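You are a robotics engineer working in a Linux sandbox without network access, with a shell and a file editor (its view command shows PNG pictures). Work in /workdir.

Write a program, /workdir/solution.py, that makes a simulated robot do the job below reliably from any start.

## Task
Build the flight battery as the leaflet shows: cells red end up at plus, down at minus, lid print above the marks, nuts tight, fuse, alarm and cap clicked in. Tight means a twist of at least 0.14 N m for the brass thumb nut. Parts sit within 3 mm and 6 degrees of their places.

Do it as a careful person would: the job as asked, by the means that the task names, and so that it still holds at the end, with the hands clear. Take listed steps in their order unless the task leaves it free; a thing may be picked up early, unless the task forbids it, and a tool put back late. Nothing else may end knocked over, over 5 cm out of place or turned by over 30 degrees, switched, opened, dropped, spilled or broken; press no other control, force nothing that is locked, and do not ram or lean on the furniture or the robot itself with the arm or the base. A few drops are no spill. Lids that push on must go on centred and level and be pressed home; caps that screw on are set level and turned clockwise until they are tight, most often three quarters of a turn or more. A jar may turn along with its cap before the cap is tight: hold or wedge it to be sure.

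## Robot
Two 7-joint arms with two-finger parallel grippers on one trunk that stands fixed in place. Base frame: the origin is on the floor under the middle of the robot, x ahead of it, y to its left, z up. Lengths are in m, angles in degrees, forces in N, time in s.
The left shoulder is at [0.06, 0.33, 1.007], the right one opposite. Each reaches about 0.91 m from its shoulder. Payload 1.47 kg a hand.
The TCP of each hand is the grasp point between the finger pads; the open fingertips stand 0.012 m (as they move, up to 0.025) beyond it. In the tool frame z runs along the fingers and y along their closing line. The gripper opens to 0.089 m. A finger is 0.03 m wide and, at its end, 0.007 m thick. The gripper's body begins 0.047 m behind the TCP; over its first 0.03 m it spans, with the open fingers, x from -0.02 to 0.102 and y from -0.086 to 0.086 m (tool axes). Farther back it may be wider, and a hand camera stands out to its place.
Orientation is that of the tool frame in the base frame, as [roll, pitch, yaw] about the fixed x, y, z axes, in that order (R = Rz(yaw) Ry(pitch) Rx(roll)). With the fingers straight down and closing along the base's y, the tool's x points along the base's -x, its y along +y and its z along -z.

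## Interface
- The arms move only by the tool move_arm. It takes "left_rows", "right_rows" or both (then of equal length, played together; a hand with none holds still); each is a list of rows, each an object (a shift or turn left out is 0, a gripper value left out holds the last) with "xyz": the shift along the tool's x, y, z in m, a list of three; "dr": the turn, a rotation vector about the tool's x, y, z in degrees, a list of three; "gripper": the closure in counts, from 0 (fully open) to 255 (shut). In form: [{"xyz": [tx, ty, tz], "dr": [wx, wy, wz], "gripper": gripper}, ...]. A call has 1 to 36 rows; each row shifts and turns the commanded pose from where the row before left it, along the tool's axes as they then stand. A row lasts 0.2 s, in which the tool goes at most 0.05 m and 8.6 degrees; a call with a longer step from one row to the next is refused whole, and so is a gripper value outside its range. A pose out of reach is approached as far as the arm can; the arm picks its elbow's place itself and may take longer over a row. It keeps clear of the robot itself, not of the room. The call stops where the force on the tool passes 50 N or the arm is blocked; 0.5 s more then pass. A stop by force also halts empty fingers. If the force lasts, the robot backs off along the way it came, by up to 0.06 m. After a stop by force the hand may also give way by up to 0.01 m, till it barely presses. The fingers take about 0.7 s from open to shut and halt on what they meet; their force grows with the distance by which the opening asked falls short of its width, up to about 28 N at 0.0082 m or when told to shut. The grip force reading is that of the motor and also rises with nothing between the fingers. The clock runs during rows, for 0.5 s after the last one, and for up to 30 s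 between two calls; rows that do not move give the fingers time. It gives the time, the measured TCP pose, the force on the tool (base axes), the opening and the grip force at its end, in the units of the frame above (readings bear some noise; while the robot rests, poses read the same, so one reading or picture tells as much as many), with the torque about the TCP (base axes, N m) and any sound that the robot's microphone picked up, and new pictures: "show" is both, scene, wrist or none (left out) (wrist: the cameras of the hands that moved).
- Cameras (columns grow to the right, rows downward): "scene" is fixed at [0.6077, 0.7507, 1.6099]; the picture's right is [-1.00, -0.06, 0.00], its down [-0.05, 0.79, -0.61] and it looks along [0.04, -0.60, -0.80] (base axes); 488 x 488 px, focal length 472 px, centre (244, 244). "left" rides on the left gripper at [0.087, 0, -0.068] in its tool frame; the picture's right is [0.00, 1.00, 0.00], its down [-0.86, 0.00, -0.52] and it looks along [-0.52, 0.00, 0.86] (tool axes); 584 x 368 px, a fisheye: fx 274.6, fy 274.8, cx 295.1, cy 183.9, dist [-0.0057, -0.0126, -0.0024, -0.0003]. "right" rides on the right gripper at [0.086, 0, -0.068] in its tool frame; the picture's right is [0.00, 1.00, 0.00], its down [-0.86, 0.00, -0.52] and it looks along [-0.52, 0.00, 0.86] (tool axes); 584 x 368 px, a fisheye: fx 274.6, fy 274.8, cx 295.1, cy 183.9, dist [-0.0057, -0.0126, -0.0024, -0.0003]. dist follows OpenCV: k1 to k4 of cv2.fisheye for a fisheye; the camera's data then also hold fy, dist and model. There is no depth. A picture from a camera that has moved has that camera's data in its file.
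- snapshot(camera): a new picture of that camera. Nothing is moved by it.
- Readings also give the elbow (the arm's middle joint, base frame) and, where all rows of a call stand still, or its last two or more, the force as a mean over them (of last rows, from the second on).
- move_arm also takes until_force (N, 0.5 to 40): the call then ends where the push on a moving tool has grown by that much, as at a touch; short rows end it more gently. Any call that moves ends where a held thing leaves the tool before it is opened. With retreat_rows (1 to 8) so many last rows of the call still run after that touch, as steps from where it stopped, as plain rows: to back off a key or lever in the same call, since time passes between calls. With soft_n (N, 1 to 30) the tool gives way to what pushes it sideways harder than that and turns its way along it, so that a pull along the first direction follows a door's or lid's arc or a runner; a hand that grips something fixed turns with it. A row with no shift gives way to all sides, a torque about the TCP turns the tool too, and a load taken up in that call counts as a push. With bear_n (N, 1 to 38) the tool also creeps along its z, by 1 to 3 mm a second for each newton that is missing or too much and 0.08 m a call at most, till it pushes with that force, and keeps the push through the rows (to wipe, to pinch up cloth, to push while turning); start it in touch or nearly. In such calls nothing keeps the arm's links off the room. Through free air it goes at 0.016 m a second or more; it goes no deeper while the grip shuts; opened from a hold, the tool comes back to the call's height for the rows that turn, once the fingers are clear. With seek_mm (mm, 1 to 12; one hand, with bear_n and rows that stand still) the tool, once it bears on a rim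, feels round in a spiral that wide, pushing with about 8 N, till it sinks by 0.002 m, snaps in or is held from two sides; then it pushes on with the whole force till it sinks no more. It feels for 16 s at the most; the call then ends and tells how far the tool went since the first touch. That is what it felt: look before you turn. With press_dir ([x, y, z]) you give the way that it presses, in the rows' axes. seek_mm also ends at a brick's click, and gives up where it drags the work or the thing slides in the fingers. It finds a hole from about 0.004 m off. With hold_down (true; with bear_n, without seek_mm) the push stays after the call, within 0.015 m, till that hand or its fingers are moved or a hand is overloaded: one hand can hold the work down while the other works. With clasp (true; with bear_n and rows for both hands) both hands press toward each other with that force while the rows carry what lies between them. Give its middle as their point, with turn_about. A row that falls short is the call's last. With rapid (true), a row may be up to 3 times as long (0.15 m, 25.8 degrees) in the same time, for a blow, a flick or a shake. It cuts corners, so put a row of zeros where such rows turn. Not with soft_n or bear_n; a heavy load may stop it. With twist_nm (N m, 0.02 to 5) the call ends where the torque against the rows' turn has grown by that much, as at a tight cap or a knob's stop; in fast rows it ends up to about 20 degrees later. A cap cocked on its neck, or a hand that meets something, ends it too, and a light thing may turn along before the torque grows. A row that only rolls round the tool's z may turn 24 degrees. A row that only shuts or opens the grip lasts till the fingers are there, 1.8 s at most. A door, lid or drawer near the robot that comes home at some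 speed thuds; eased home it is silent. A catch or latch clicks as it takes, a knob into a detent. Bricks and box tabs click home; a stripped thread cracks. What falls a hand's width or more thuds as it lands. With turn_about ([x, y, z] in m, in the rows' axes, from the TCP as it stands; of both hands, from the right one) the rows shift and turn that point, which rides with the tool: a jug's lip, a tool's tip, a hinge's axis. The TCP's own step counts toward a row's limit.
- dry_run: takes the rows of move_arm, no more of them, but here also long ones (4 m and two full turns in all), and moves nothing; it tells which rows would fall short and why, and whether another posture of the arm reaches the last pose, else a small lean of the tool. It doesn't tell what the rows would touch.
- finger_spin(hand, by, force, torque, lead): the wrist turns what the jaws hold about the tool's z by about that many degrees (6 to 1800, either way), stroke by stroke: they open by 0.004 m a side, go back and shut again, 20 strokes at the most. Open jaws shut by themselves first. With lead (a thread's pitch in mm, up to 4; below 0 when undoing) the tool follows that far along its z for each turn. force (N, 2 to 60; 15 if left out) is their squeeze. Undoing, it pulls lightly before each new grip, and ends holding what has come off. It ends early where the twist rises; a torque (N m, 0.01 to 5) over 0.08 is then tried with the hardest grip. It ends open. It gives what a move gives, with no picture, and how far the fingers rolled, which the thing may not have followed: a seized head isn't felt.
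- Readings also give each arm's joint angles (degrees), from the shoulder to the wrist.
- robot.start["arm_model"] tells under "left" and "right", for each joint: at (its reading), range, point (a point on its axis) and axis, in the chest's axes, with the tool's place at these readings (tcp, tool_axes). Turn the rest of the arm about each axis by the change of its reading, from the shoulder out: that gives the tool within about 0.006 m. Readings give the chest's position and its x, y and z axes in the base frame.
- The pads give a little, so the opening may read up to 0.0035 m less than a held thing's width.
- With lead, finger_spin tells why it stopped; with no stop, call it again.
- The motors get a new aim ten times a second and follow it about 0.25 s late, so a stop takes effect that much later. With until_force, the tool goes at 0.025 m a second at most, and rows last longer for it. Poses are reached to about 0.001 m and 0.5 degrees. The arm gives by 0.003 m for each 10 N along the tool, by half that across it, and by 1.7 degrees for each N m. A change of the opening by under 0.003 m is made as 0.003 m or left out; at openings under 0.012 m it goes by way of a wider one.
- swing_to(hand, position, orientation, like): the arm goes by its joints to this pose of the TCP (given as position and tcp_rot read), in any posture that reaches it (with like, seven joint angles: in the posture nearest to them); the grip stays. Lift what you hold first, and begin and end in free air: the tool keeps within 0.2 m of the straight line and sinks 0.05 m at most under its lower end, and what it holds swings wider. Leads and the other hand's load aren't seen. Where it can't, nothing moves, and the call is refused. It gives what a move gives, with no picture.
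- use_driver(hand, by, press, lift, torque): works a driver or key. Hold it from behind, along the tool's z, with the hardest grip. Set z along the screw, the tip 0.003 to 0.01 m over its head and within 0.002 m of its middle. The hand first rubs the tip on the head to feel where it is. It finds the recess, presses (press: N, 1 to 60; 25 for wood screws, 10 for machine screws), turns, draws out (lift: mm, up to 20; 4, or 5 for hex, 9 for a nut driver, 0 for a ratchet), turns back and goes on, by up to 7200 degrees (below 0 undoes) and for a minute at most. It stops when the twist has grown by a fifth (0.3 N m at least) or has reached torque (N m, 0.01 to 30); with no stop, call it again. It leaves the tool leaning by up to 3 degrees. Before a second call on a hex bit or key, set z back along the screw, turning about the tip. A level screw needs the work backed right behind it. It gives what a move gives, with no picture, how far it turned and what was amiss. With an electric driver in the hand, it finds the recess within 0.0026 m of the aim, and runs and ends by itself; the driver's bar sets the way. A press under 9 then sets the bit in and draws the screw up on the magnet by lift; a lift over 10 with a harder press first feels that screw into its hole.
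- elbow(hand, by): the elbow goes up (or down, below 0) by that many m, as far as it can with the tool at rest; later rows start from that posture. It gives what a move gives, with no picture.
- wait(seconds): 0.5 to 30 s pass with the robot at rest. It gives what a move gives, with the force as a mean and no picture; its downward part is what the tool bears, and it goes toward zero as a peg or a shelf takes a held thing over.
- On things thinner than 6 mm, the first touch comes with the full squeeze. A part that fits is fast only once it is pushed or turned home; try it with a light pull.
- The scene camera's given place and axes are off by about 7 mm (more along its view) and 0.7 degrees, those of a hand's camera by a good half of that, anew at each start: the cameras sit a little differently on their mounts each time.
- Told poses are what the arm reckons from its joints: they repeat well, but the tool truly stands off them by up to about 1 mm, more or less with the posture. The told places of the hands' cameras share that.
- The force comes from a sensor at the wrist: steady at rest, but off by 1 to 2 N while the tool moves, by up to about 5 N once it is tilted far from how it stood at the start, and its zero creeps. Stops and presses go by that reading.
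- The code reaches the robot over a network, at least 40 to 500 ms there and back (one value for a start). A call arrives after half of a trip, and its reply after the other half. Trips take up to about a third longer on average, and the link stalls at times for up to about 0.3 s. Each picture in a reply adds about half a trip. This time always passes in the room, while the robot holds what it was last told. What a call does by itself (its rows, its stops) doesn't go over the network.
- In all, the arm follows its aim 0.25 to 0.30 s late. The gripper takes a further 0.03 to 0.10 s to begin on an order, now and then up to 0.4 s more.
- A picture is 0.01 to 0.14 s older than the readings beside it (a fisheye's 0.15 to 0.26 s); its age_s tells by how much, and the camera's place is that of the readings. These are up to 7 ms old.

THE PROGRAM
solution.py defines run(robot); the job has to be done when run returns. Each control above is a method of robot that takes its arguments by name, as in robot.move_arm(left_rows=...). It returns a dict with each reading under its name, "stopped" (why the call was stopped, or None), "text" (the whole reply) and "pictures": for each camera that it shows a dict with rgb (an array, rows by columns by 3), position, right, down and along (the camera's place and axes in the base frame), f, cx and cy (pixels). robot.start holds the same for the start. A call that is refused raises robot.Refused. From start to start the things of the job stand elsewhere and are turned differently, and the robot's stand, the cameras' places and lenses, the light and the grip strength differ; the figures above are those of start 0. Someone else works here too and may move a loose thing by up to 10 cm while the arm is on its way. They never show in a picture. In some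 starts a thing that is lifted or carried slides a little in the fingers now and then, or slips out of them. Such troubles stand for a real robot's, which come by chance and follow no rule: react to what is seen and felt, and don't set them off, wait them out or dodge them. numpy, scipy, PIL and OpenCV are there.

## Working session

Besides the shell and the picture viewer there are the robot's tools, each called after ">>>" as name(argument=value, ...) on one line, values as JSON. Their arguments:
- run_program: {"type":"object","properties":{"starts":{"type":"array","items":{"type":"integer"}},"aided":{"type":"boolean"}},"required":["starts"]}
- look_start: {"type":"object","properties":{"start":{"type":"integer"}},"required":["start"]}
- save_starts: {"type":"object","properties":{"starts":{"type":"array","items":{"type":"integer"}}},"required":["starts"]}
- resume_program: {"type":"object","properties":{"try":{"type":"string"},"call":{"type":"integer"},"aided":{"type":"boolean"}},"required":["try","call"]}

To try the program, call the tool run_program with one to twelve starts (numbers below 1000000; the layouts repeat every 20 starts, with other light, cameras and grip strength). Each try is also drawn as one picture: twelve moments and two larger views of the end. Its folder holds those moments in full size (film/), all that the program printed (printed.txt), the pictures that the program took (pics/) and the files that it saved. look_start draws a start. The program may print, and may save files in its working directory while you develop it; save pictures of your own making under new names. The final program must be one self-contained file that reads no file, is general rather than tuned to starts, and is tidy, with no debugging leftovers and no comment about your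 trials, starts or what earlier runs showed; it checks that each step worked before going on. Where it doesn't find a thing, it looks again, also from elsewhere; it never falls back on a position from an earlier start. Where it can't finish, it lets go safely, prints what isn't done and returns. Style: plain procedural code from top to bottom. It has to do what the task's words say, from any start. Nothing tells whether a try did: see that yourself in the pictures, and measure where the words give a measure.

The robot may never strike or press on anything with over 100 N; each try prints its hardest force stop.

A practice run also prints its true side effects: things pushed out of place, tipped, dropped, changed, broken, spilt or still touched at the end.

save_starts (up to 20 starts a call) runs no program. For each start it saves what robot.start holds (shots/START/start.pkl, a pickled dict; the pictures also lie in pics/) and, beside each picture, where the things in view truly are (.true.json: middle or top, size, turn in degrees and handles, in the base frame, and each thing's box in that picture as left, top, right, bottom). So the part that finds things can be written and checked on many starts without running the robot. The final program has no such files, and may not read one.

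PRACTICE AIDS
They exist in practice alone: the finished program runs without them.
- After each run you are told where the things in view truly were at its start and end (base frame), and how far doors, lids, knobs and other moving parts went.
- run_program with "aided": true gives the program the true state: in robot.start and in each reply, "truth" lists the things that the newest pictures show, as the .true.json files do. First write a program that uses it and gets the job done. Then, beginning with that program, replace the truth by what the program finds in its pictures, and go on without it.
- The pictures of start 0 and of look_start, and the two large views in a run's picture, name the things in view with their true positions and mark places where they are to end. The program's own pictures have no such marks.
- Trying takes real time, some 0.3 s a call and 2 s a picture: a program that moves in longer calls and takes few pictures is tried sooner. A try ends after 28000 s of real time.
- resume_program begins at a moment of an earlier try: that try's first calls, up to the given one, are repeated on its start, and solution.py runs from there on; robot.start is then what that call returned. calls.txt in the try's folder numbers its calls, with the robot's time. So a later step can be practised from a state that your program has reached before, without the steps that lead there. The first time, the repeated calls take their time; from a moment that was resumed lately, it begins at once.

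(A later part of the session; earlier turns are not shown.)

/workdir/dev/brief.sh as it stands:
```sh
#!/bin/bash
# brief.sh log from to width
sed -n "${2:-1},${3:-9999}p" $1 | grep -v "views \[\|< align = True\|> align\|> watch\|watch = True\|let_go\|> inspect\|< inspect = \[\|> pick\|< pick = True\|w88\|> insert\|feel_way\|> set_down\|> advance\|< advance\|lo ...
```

View /workdir/runs/037_start618/film.png

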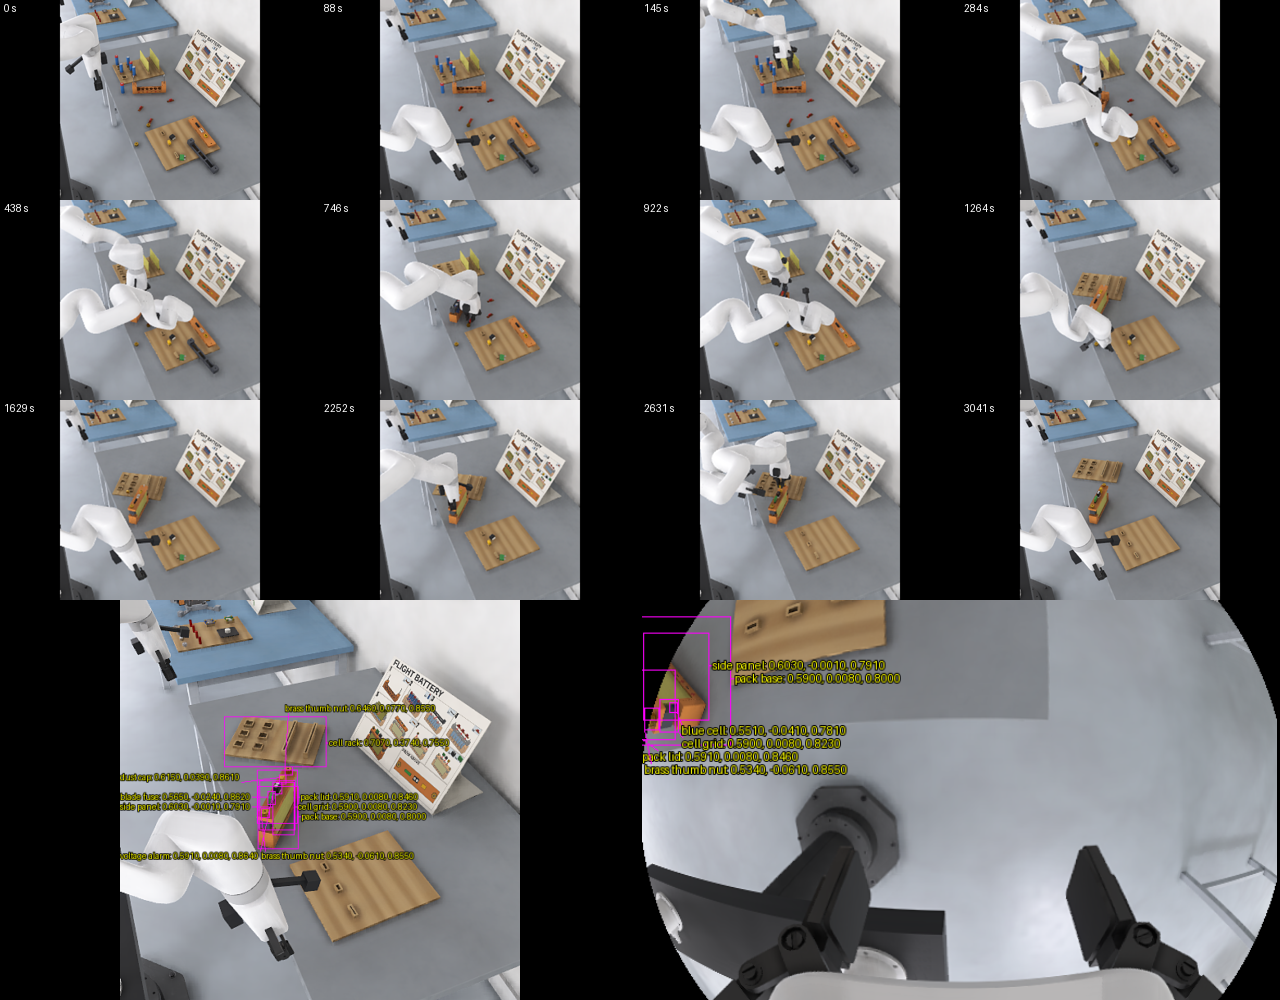

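```bash
cd /workdir/dev; grep -n -i "rack" ../runs/037_start618/log.txt | cut -c1-260 | head -40; cat c.sh k.sh | cut -c1-400
```

```text
31:  54   64  < search(rack [0.7, 0.35] 0.3300) = rack[706.8 376.4 749.7] up[0. 0. 1.] yaw-89.9 m0.70 f0.62 2s
51:  54   64  measure#1 take_stock tray 1998/2213 d[-0.14  0.15 -0.1 ] r[-0. -0.  0.]; rack 2217/3126 d[ 0.03 -0.06 -0.2 ] r[0. 0. 0.]
701: 627  923  > slide_rack(rack[706.8 376.3 750. ] up[-0. -0.  1.] yaw-89.8 m0.70 f0.62)
702: 627  923   > slide(rack[706.8 376.3 750. ] up[-0. -0.  1.] yaw-89.8 m0.70 f0.62 [panel[752.9 376.7 792.5] up[ 0.   -0.02 -1.  ] yaw90.0 m0.79 f0.78,panel[822.6 376.1 792.5] up[-0.    0.01  1.  ] yaw90.2 m0.68 f0.64])
703: 627  923    < plan_transfer(rack[706.8 376.3 750. ] up[-0. -0.  1.] yaw-89.8 m0.70 f0.62 arr [0.0]) = plan(left c0.1 Y place lean 0 open 47/47) 2s
704: 627  923    > grasp(rack[706.8 376.3 750. ] up[-0. -0.  1.] yaw-89.8 m0.70 f0.62 plan(left c0.1 Y place lean 0 open 47/47) [])
707: 633  934     measure#92 grasp rack 479/678 d[ 0.13 -0.02  0.22] r[ 0.4 -0.2 -0.1]
708: 633  934     measure#93 grasp rack 481/678 d[ 0.15 -0.02  0.29] r[ 0.4 -0.2 -0.1]
719: 641  949  < slide_rack = None 3s
1125:1035 1622  measure#143 is_there rack 222/3122 d[ 0.01 -0.29 -0.01] r[-0.   0.  -0.2]
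1133:1035 1622  < search(rack [0.7, 0.35] 0.3300) = rack[667.1 214.9 749.8] up[0. 0. 1.] yaw-122.8 m0.91 f0.76 2s
1135:1035 1622  measure#149 take_stock tray 1903/2165 d[ 0.28  0.05 -0.05] r[ 0.1 -0.1  0. ]; rack 4412/6287 d[ 0.37 -0.16 -0.16] r[ 0.  -0.1  0. ]
1735:1625 2715  measure#218 is_there rack 3332/4335 d[ 0.19 -0.39 -0.12] r[-0.  0. -0.]
1741:1625 2715  measure#221 take_stock tray 2266/2397 d[-0.01 -0.06 -0.05] r[-0.  -0.1  0. ]; rack 4487/6439 d[ 0.32 -0.17 -0.12] r[-0.  -0.   0.1]
1859:1759 2958 > slide_rack(rack[668.  214.2 750. ] up[-0. -0.  1.] yaw-122.8 m0.91 f0.76)
1860:1759 2958  > slide(rack[668.  214.2 750. ] up[-0. -0.  1.] yaw-122.8 m0.91 f0.76 [])
1861:1759 2958   < plan_transfer(rack[668.  214.2 750. ] up[-0. -0.  1.] yaw-122.8 m0.91 f0.76 arr [0.0]) = plan(left c0.1 X place lean 0 open 47/47) 
1862:1759 2958   > grasp(rack[668.  214.2 750. ] up[-0. -0.  1.] yaw-122.8 m0.91 f0.76 plan(left c0.1 X place lean 0 open 47/47) [])
1865:1764 2965    measure#232 grasp rack 650/880 d[-1.44  0.8  -0.63] r[-0.4 -0.3  0. ]
1866:1764 2965    measure#233 grasp rack 649/880 d[-1.48  0.83 -0.66] r[-0.4 -0.3  0. ]
1877:1772 2984 < slide_rack = None 
1878:1772 2984 > slide_rack(rack[707.1 349.6 750.6] up[ 0.01 -0.    1.  ] yaw-123.0 m0.91 f0.76)
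1879:1772 2984  > slide(rack[707.1 349.6 750.6] up[ 0.01 -0.    1.  ] yaw-123.0 m0.91 f0.76 [])
1880:1772 2984   < plan_transfer(rack[707.1 349.6 750.6] up[ 0.01 -0.    1.  ] yaw-123.0 m0.91 f0.76 arr [0.0]) = plan(left c0.3 X place lean 0 open 47/47) 
1881:1772 2984   > grasp(rack[707.1 349.6 750.6] up[ 0.01 -0.    1.  ] yaw-123.0 m0.91 f0.76 plan(left c0.3 X place lean 0 open 47/47) [])
1884:1777 2992    measure#234 grasp rack 651/1129 d[ 1.31 -0.17 -0.56] r[ 0.2 -0.3  0. ]
1885:1777 2992    measure#235 grasp rack 733/1129 d[ 1.32 -0.15  0.57] r[-0.2 -0.9  0. ]
1896:1785 3004 < slide_rack = None 
#!/bin/bash
# c.sh RUN_START from_call to_call width : condensed log between calls
f=$(ls -d ../runs/${1/_/*start})/log.txt
awk -v a=$2 -v b=$3 '$1+0>=a && $1+0<=b' $f > /tmp/cut.txt
./brief.sh /tmp/cut.txt 1 99999 ${4:-170} | grep -v "follow_slide\|< misfit\|is_there\|take_stock\|free_hands\|make_fast\|< put_away" | sed -E 's/stopped in row [0-9]+ \([a-z]+ hand\)://; s/^ *([0-9]+) [0-9]+ /\1 /; s/plan_transfer/pt/; s/< sits\(.*\) = /sits /; s/measure#/m/'
#!/bin/bash
# k.sh RUN_START from to [width]: key events only
f=$(ls -d ../runs/${1/_/*start})/log.txt
awk -v a=$2 -v b=$3 '$1+0>=a && $1+0<=b' $f | grep "SETBACK\|DROP\|> pick\|> drag\|> hand_over\|> set_down\|< plan_hand\|< plan_stag\|< search\|travel FAILED\|heard\|> put_away\|> slide_rack\|Error" | sed -E 's/^ *([0-9]+) +[0-9]+ +/\1 /; s/ m[-0-9.]+ f[0-9.]+//g; s/(-?[0-9]+)\.[0-9]([] ])/\1\2/g; s/ +/ /g; s/plan_staging\(.*\) =/stage =/; s/plan_handover\(.*\) = \[?(None|plan).*/handover \1/; s/s
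```

```bash
cd /workdir/dev; sed -n 709,800p ../runs/037_start618/log.txt | cut -c1-210 | grep -v "is_there\|views \[" | head -70
```

```text
 634  934     . move_arm left [661.4 376.  824.4] F [0.3, 0.3, -0.3] T [-0.04, 0.05, 0.0] w47.5  
 636  936     . move_arm left [661.9 375.4 779.9] F [0.1, 0.1, 0.2] T [-0.02, 0.02, 0.0] w47.5  
 637  939     . move_arm left [662.1 376.  774.5] F [-0.1, 0.3, 0.0] T [-0.04, -0.02, 0.0] w47.5  
 638  941     . move_arm left [662.  376.  774.7] F [-0.6, 0.4, 0.7] T [-0.21, 0.11, -0.03] w30.7  
 638  942    < grasp = None 
 639  942    . move_arm left [574.  375.6 774.7] F [0.1, -0.3, 3.4] T [-0.09, -0.22, 0.04] w30.7  
 639  946    > let_go(left 0.0472)
 640  946     . move_arm left [573.8 375.6 773.5] F [0.3, 0.1, -0.1] T [-0.02, 0.06, -0.01] w48.0  
 641  949    < let_go = None 
 641  949   < slide = True 3s
 641  949  < slide_rack = None 3s
 641  949 < advance = False 3s
 641  949 > advance(seat(panel [  0. -16.   7.]))
 641  949  > inspect(panel[734.6 375.7 793.1] up[-0.    0.01  1.  ] yaw90.2 m0.68 f0.64)
 642  949   . move_arm left [573.8 376.1 818.7] F [0.2, 0.4, -0.2] T [-0.07, 0.04, 0.0] w88.8  
 651  961  < inspect = [{},{}] 
 651  961  < plan_transfer(panel[727.9 370.1 798.5] up[ 0.05 -0.12  0.99] yaw-89.4 m0.68 f0.64 arr [0.0, 0.0] [0.0124, -0.0105, 0.079]) = plan(left c6.4 Y place lean 36 open 19/8) 3s
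 651  961  > pick(panel[727.9 370.1 798.5] up[ 0.05 -0.12  0.99] yaw-89.4 m0.68 f0.64 plan(left c6.4 Y place lean 36 open 19/8))
 651  961   > grasp(panel[727.9 370.1 798.5] up[ 0.05 -0.12  0.99] yaw-89.4 m0.68 f0.64 plan(left c6.4 Y place lean 36 open 19/8))
 652  961    . move_arm left [679.5 288.1 849.3] F [0.5, 0.4, -0.5] T [0.0, 0.04, 0.03] w88.8  
 657  971    measure#94 grasp panel 143/144 d[0.88 0.01 0.01] r[ 0.2 -0.8 -0.1]
 657  971    measure#95 grasp panel 351/459 d[ 0.82  0.96 -0.7 ] r[ 0.6 -0.8 -0.1]
 658  971    . move_arm left [741.1 410.9 905.3] F [0.4, 0.6, -0.3] T [-0.06, 0.05, 0.03] w18.5  
 660  973    . move_arm left [735.3 413.9 861.3] F [0.4, 0.6, -0.3] T [-0.05, 0.06, 0.04] w18.5  
 661  976    . move_arm left [735.4 414.2 854.8] F [0.6, 0.4, -0.1] T [-0.04, 0.08, 0.05] w18.5  
 662  978    . move_arm left [735.4 414.2 855. ] F [0.0, 0.2, 0.1] T [-0.02, -0.06, 0.12] w3.1  
 662  979   < grasp = None 
 663  979   . move_arm left [736.2 414.1 870.8] F [0.1, 0.3, -5.1] T [0.07, -0.26, 0.01] w4.1  
 664  981   . move_arm left [734.9 413.6 895.7] F [0.2, 0.4, -5.3] T [0.01, -0.19, 0.01] w4.8  
 664  982  < pick = None 
 664  982  > insert(plan(left c6.4 Y place lean 36 open 19/8) seat(panel [  0. -16.   7.]) P[  0.  -16.2   7. ] z[0. 0. 1.] x[-1.  0. -0.])
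 664  982   > offer(left seat(panel [  0. -16.   7.]) P[  0.  -16.2   7. ] z[0. 0. 1.] x[-1.  0. -0.])
 665  982    . move_arm left [724.9 412.6 936.2] F [0.5, 0.4, -5.4] T [0.06, -0.21, 0.05] w6.0  
 670  987    . move_arm right [ 420.2 -500.9  999.7] F [1.0, -0.6, -0.8] T [0.07, 0.11, 0.03] w88.8  
 686 1008    > find_pack()
 686 1008     < search(pack of 11 [0.5951, 0.0161, 0.74] 0.2000) = pack of 11[588.7   7.7 799.8] up[-0. -0.  1.] yaw-128.9 m0.62 f0.68 3s
 686 1008    < find_pack = None 4s
 688 1014    > watch(left seat(panel [  0. -16.   7.]) P[  0.  -16.2   7. ] z[0. 0. 1.] x[-1.  0. -0.])
 689 1017    < watch = True 
 689 1017    > align([left,right] seat(panel [  0. -16.   7.]) P[  0.  -16.2   7. ] z[0. 0. 1.] x[-1.  0. -0.] 0.0660)
 693 1021     measure#98 measure_held panel 37/189 d[-0.13 -0.11  0.24] r[ 0.2  0.5 -0. ]; base 213/369 d[-0.2  -0.94  0.13] r[-0.  -0.  -0.3]
 693 1021     < follow_slide(left) = None 
 693 1021     measure#99 measure_held panel 167/212 d[-0.84 -0.99 -0.45] r[ 0.8 -0.1  0.3]; base 216/325 d[-0.2  -0.54  0.17] r[ 0.  -0.  -0.5]
 693 1021     < misfit(panel[629.4   7.1 837.5] up[-0.42 -0.01  0.91] yaw-129.0 m0.68 f0.64 P[613.7 -13.3 813.2] z[-0. -0.  1.] x[-0.63 -0.77 -0.  ]) = 0.0513 
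 697 1024     measure#100 measure_held panel 188/217 d[ 0.23  0.25 -0.39] r[ 0.4  0.3 -0. ]; base 276/435 d[ 0.27 -0.24  0.29] r[ 0.  -0.1  0.2]
 697 1024     < misfit(panel[614.5 -12.2 857.4] up[-0.01  0.    1.  ] yaw-129.3 m0.68 f0.64 P[614.  -13.4 813.3] z[-0. -0.  1.] x[-0.63 -0.77 -0.  ]) = 0.0017 
 701 1027     measure#101 measure_held panel 174/218 d[ 0.06  0.   -0.22] r[ 0.4  0.2 -0.1]; base 293/440 d[ 0.25 -0.09  0.32] r[ 0.  -0.   0.1]
 701 1027     < misfit(panel[613.7 -12.9 857.9] up[-0. -0.  1.] yaw-129.3 m0.68 f0.64 P[614.4 -13.4 813.3] z[-0. -0.  1.] x[-0.63 -0.78 -0.  ]) = 0.0014 
 701 1027    < align = None 
 701 1027   < offer = [left,right] 6s
 701 1027   > lower_in([left,right] seat(panel [  0. -16.   7.]) P[  0.  -16.2   7. ] z[0. 0. 1.] x[-1.  0. -0.])
 701 1027    > align([left,right] seat(panel [  0. -16.   7.]) P[  0.  -16.2   7. ] z[0. 0. 1.] x[-1.  0. -0.] 0.0540)
 705 1029     measure#102 measure_held panel 187/228 d[0.21 0.18 0.02] r[ 0.1  0.3 -0.1]; base 287/409 d[-0.18 -0.02  0.15] r[ 0.  -0.  -0.1]
 705 1029     < misfit(panel[614.5 -13.1 845.9] up[ 0. -0.  1.] yaw-129.3 m0.68 f0.64 P[614.2 -13.5 801.2] z[-0. -0.  1.] x[-0.63 -0.78 -0.  ]) = 0.0006 
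 705 1029    < align = None 
 707 1031    . move_arm left [631.   33.9 854.3] F [-0.1, 0.7, -0.5] T [0.0, 0.14, -0.1] w3.1  
 707 1039    < height_over(panel[601.5  -3.1 788.7] up[ 0. -0.  1.] yaw-129.0 m0.68 f0.64 seat(panel [  0. -16.   7.])) = -0.0029 
 707 1039   < lower_in = None 
 707 1039   > let_go(left 0.0080)
 708 1039    . move_arm left [630.9  34.  854.3] F [0.5, -0.1, 0.1] T [0.01, 0.09, 0.01] w7.9  
 709 1042   < let_go = None 
 712 1043    < height_over(panel[601.5  -3.1 788.7] up[ 0. -0.  1.] yaw-129.0 m0.68 f0.64 seat(panel [  0. -16.   7.])) = -0.0029 
 712 1043    measure#103 sits panel 157/214 d[-0.04  0.49 -1.13] r[-0.  -0.2 -0.1]; base 273/334 d[-0.68  0.45  0.19] r[ 0.1 -0.  -0.3]
 712 1043    < height_over(panel[601.6  -2.8 790.4] up[ 0. -0.  1.] yaw50.7 m0.68 f0.64 seat(panel [  0. -16.   7.])) = -0.0013 
 712 1043   < sits(panel[601.5  -3.1 788.7] up[ 0. -0.  1.] yaw-129.0 m0.68 f0.64 seat(panel [  0. -16.   7.]) [[0.0001, 0.0001, 0.0001, 0.0009, 0.0009, 0.0009],[0.0015, 0.0015, 0.0015, 0.0052, 0.0052, 0.0052]]
 712 1043  < insert = None 7s
 712 1043  > make_fast(panel[601.6  -2.8 790.4] up[ 0. -0.  1.] yaw50.7 m0.68 f0.64 seat(panel [  0. -16.   7.]))
 712 1043  < make_fast = True 
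 712 1043 < advance = True 12s
 712 1043 > advance(seat(panel [ 0. 16.  7.]))
```

```bash
cd /workdir/dev; sed -n 722,728p ../runs/037_start618/log.txt | cut -c1-200; cat show.py | head -40; cat t40.py; sed -n '/^def thing_near/,/^def search/p' src/c_vision.py
```

```text
 641  949  > inspect(panel[734.6 375.7 793.1] up[-0.    0.01  1.  ] yaw90.2 m0.68 f0.64)
 642  949   . move_arm left [573.8 376.1 818.7] F [0.2, 0.4, -0.2] T [-0.07, 0.04, 0.0] w88.8  
 647  956   views [(144, 'l')]
 651  961   views [(145, 'l')]
 651  961  < inspect = [{},{}] 
 651  961  < plan_transfer(panel[727.9 370.1 798.5] up[ 0.05 -0.12  0.99] yaw-89.4 m0.68 f0.64 arr [0.0, 0.0] [0.0124, -0.0105, 0.079]) = plan(left c6.4 Y place lean 36 open 19/8) 3s
 651  961  > pick(panel[727.9 370.1 798.5] up[ 0.05 -0.12  0.99] yaw-89.4 m0.68 f0.64 plan(left c6.4 Y place lean 36 open 19/8))
# show.py run_dir scale radius m40 v12 ... : overlays of measures (m) or views (v) into a.png
from off import *
def rundir(s): return glob.glob('/workdir/runs/%s*'%s)[0] if '_' not in s else glob.glob('/workdir/runs/%s_start%s'%tuple(s.split('_')))[0]
def load_view(d,i):
    v=pickle.load(open('%s/view%03d.pkl'%(d,i),'rb')); v['rgb']=cv2.imdecode(v['png'],1)
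    v['hands']=[{'kind':'hand','pose':p,'shape':hand_shape(round(w/MM))} for p,w in v['hands']]
    v['hands'][0]['shape']={**v['hands'][0]['shape'],'blocks':v['hands'][0]['shape']['blocks'][:-4]}
    return v
def load_meas(d,i):
    m=pickle.load(open('%s/meas%03d.pkl'%(d,i),'rb')); V=[load_view(d,k) for k in m['views']]
    T=[new_thing(k,p) for k,b,p in m['targets']]; things[:]=[new_thing(k,p) for k,p in m['things'] if not any(k==t['kind'] and apart(p,t['pose'])<0.005 for t in T)]+T
    return m,V,T
def overlay(v,T,s,r,centre):
    im=draw(v,[],s,(centre,r) if r else None,1.4); lo=np.round(pixels_of(v,centre)).astype(int)-r if r else np.zeros(2)
    for t in T:
        pts,tan=visible_edges(t,v['camera'][:3,3],all_but(t)+v['hands'])
        if not len(pts): continue
        uv=((pixels_of(v,pts)-lo+0.5)*s-0.5).round().astype(int); ok=(uv>=0).all(1)&(uv[:,0]<im.shape[1]-1)&(uv[:,1]<im.shape[0]-1)
        for a in(0,1): im[uv[ok,1]+a,uv[ok,0]]=(0,255,255)
    return im
def refit_cameras(V,T,doubt=spread(2,0.4)):
    for v in V:
        tw=np.zeros(6); st=doubt**-2.0
        for reach in(7,5,3,2,1.5):
            cam=v['camera']@twisted(tw); M=np.diag(st); p=-st*tw
            for t in T:
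                pts,tan=visible_edges(t,cam[:3,3],all_but(t)+v['hands']); k=in_picture(v,project(v,carry(inverse(cam),pts)),6)
                if k.any():
                    o,w,sl=edge_terms(v,cam,pts[k],tan[k],reach); J=-twist_terms(cam,pts[k],sl); M+=J.T@(J*w[:,None]); p+=J.T@(w*o)
            tw+=np.linalg.solve(M,p)
        v['camera']=v['camera']@twisted(tw); print('view',v['id'],'shift',tw[:3]*1000,np.degrees(tw[3:]))
if __name__=='__main__':
    d=rundir(sys.argv[1]); s=float(sys.argv[2]); r=int(sys.argv[3]); ims=[]
    for a in sys.argv[4:]:
        if a[0]=='m':
            m,V,T=load_meas(d,int(a[1:])); V=[{**v,'camera':c} for v,c in zip(V,m['refined'])] if 'refined' in m else V
            ims+=[overlay(v,T,s,r,middle_of(T[0])) for v in V]
        else:
            i,_,k=a[1:].partition(':'); v=load_view(d,int(i)); things[:]=[new_thing(*x) for x in v['things']]
            c=min(of_kind(k),key=lambda t:np.linalg.norm(pixels_of(v,middle_of(t))-(292,184))) if k else None
from show import *
import dbg
d=rundir(sys.argv[1]); V=[load_view(d,int(i)) for i in sys.argv[3:]]; kind=sys.argv[2]
things[:]=[new_thing(*x) for x in V[-1]['things']]
t=min(of_kind(kind),key=lambda t:np.linalg.norm(pixels_of(V[0],middle_of(t))-(292,184))+np.linalg.norm(pixels_of(V[1],middle_of(t))-(292,184))); things[:]=all_but(t); expect(V,things)
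f=thing_near(kind,V,middle_of(t),[t['pose']]); print('all',dbg.fmt(f))
ims=[overlay(v,[f],4,40,middle_of(f)) for v in V]
for v in V: print(v['id'],dbg.fmt(thing_near(kind,[v],middle_of(f),[t['pose']])))
lib.sheet(ims,3)
def thing_near(kind, views, spot, guesses=()):
    """The resting thing near the spot that explains the pictures' colours and edges best."""
    shape = shape_of(kind)
    views = views_of(views, spot, shape["radius"])
    score = scorer(shape, views, spot)
    planar, long = stands_level(kind), shape["radius"] > 0.06
    free = (1, 1, 0, 0, 0, 1) if planar else (1, 1, 1, 1, 1, kind not in ("cell", "nut"))

    def merit(poses):
        height = 0 if planar else height_of(shape, poses) / MM
        return score(poses)[0] - 0.03 * np.maximum(-height - 1, 0) - 0.025 * np.clip(height - 1.5, 0, 8)

    seeds = []
    for up in ways_up(kind):
        poses = np.array([frame(spot, turn(Z, yaw) @ turn_onto(up, Z)) for yaw in range(0, 360, 12)])
        poses = poses @ frame(-shape["middle"])
        sink = carry(poses[0], shape["edges"][0])[:, 2].min() - TABLE - (0 if planar else 4 * MM)
        poses[:, 2, 3] -= min(sink, 0) if over_pack(spot) else sink
        merits = merit(poses)
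        peaks = np.flatnonzero((merits >= np.roll(merits, 1)) & (merits >= np.roll(merits, -1)))
        seeds += list(poses[peaks[np.argsort(-merits[peaks])[:4 if planar else 2]]])
    step = np.clip(0.15 * shape["radius"], 2.5 * MM, 12 * MM)
    poses = distinct(kind, climb(shape, merit, np.array(seeds), step * np.array([1, 1, 0.7]), free), 7)
    poses = climb(shape, merit, poses, np.geomspace(0.7 * step, 1.2 * MM, 6), free)
    if long:
        variants = [poses[0] @ frame(X * shift * MM) for shift in (-50, -25, 25, 50)]
    else:
        variants = [flipped(shape, poses[0], *way) for way in ((Z, 180), (X, 180), (Y, 90), (Y, -90))]
    poses = climb(shape, merit, np.r_[poses, variants], np.array([3, 2, 1.5, 1, 0.7, 0.5]) * MM, free)
    poses = distinct(kind, poses, 3 if planar else 6)
    doubt = spread((8, 8, 0.3), (0.2, 0.2, 4)) if planar else spread(3, 8)
    reaches = (12, 9, 6, 4, 3, 2) if long else (4, 3, 2, 1.5)

    def sharpened(pose):
        thing = new_thing(kind, pose)
        (good, count), = measure([[thing]], views, [doubt], reaches=reaches)
        (explained,), (shown,) = score(thing["pose"][None])
        upright = thing["pose"][2, 2] > 0.96
        return {**thing, "match": explained / (shown + 0.05), "fit": good / (count + 10), "edges": count,
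                "merit": merit(thing["pose"][None])[0] + 0.1 * upright - 3 * overlap(thing)}

    merits = merit(poses)
    if long and not planar:
        guesses = [*guesses, settled(shape, poses[0])]
    elif kind == "nut":  # its outline tells little of how it lies
        ways = [turn(Z, yaw) @ turn(Y, tilt) for yaw, tilt in ((0, 0), (0, 180), *product(range(0, 360, 20), [90]))]
        rests = [settled(shape, frame(carry(poses[0], shape["middle"]) - way @ shape["middle"], way)) for way in ways]
        guesses = [*guesses, *climb(shape, merit, np.array(rests), np.array([2, 1, 0.5]) * MM, (1, 1, 1, 0, 0, 0))]
    found = [sharpened(pose) for pose in [*poses[merits >= merits[0] - 0.25], *guesses]]
    if kind in (*BOARDS, "lid"):
        found += [sharpened(flipped(shape, thing["pose"], Z, 180)) for thing in found[:2]]
    most = max(thing["edges"] for thing in found) + 10
    for thing in found:
        thing["merit"] += (2 * thing["fit"] - 0.8) * thing["edges"] / most
    return max(found, key=lambda thing: thing["merit"])


def search(kind, views, near, within, tries=3):
```

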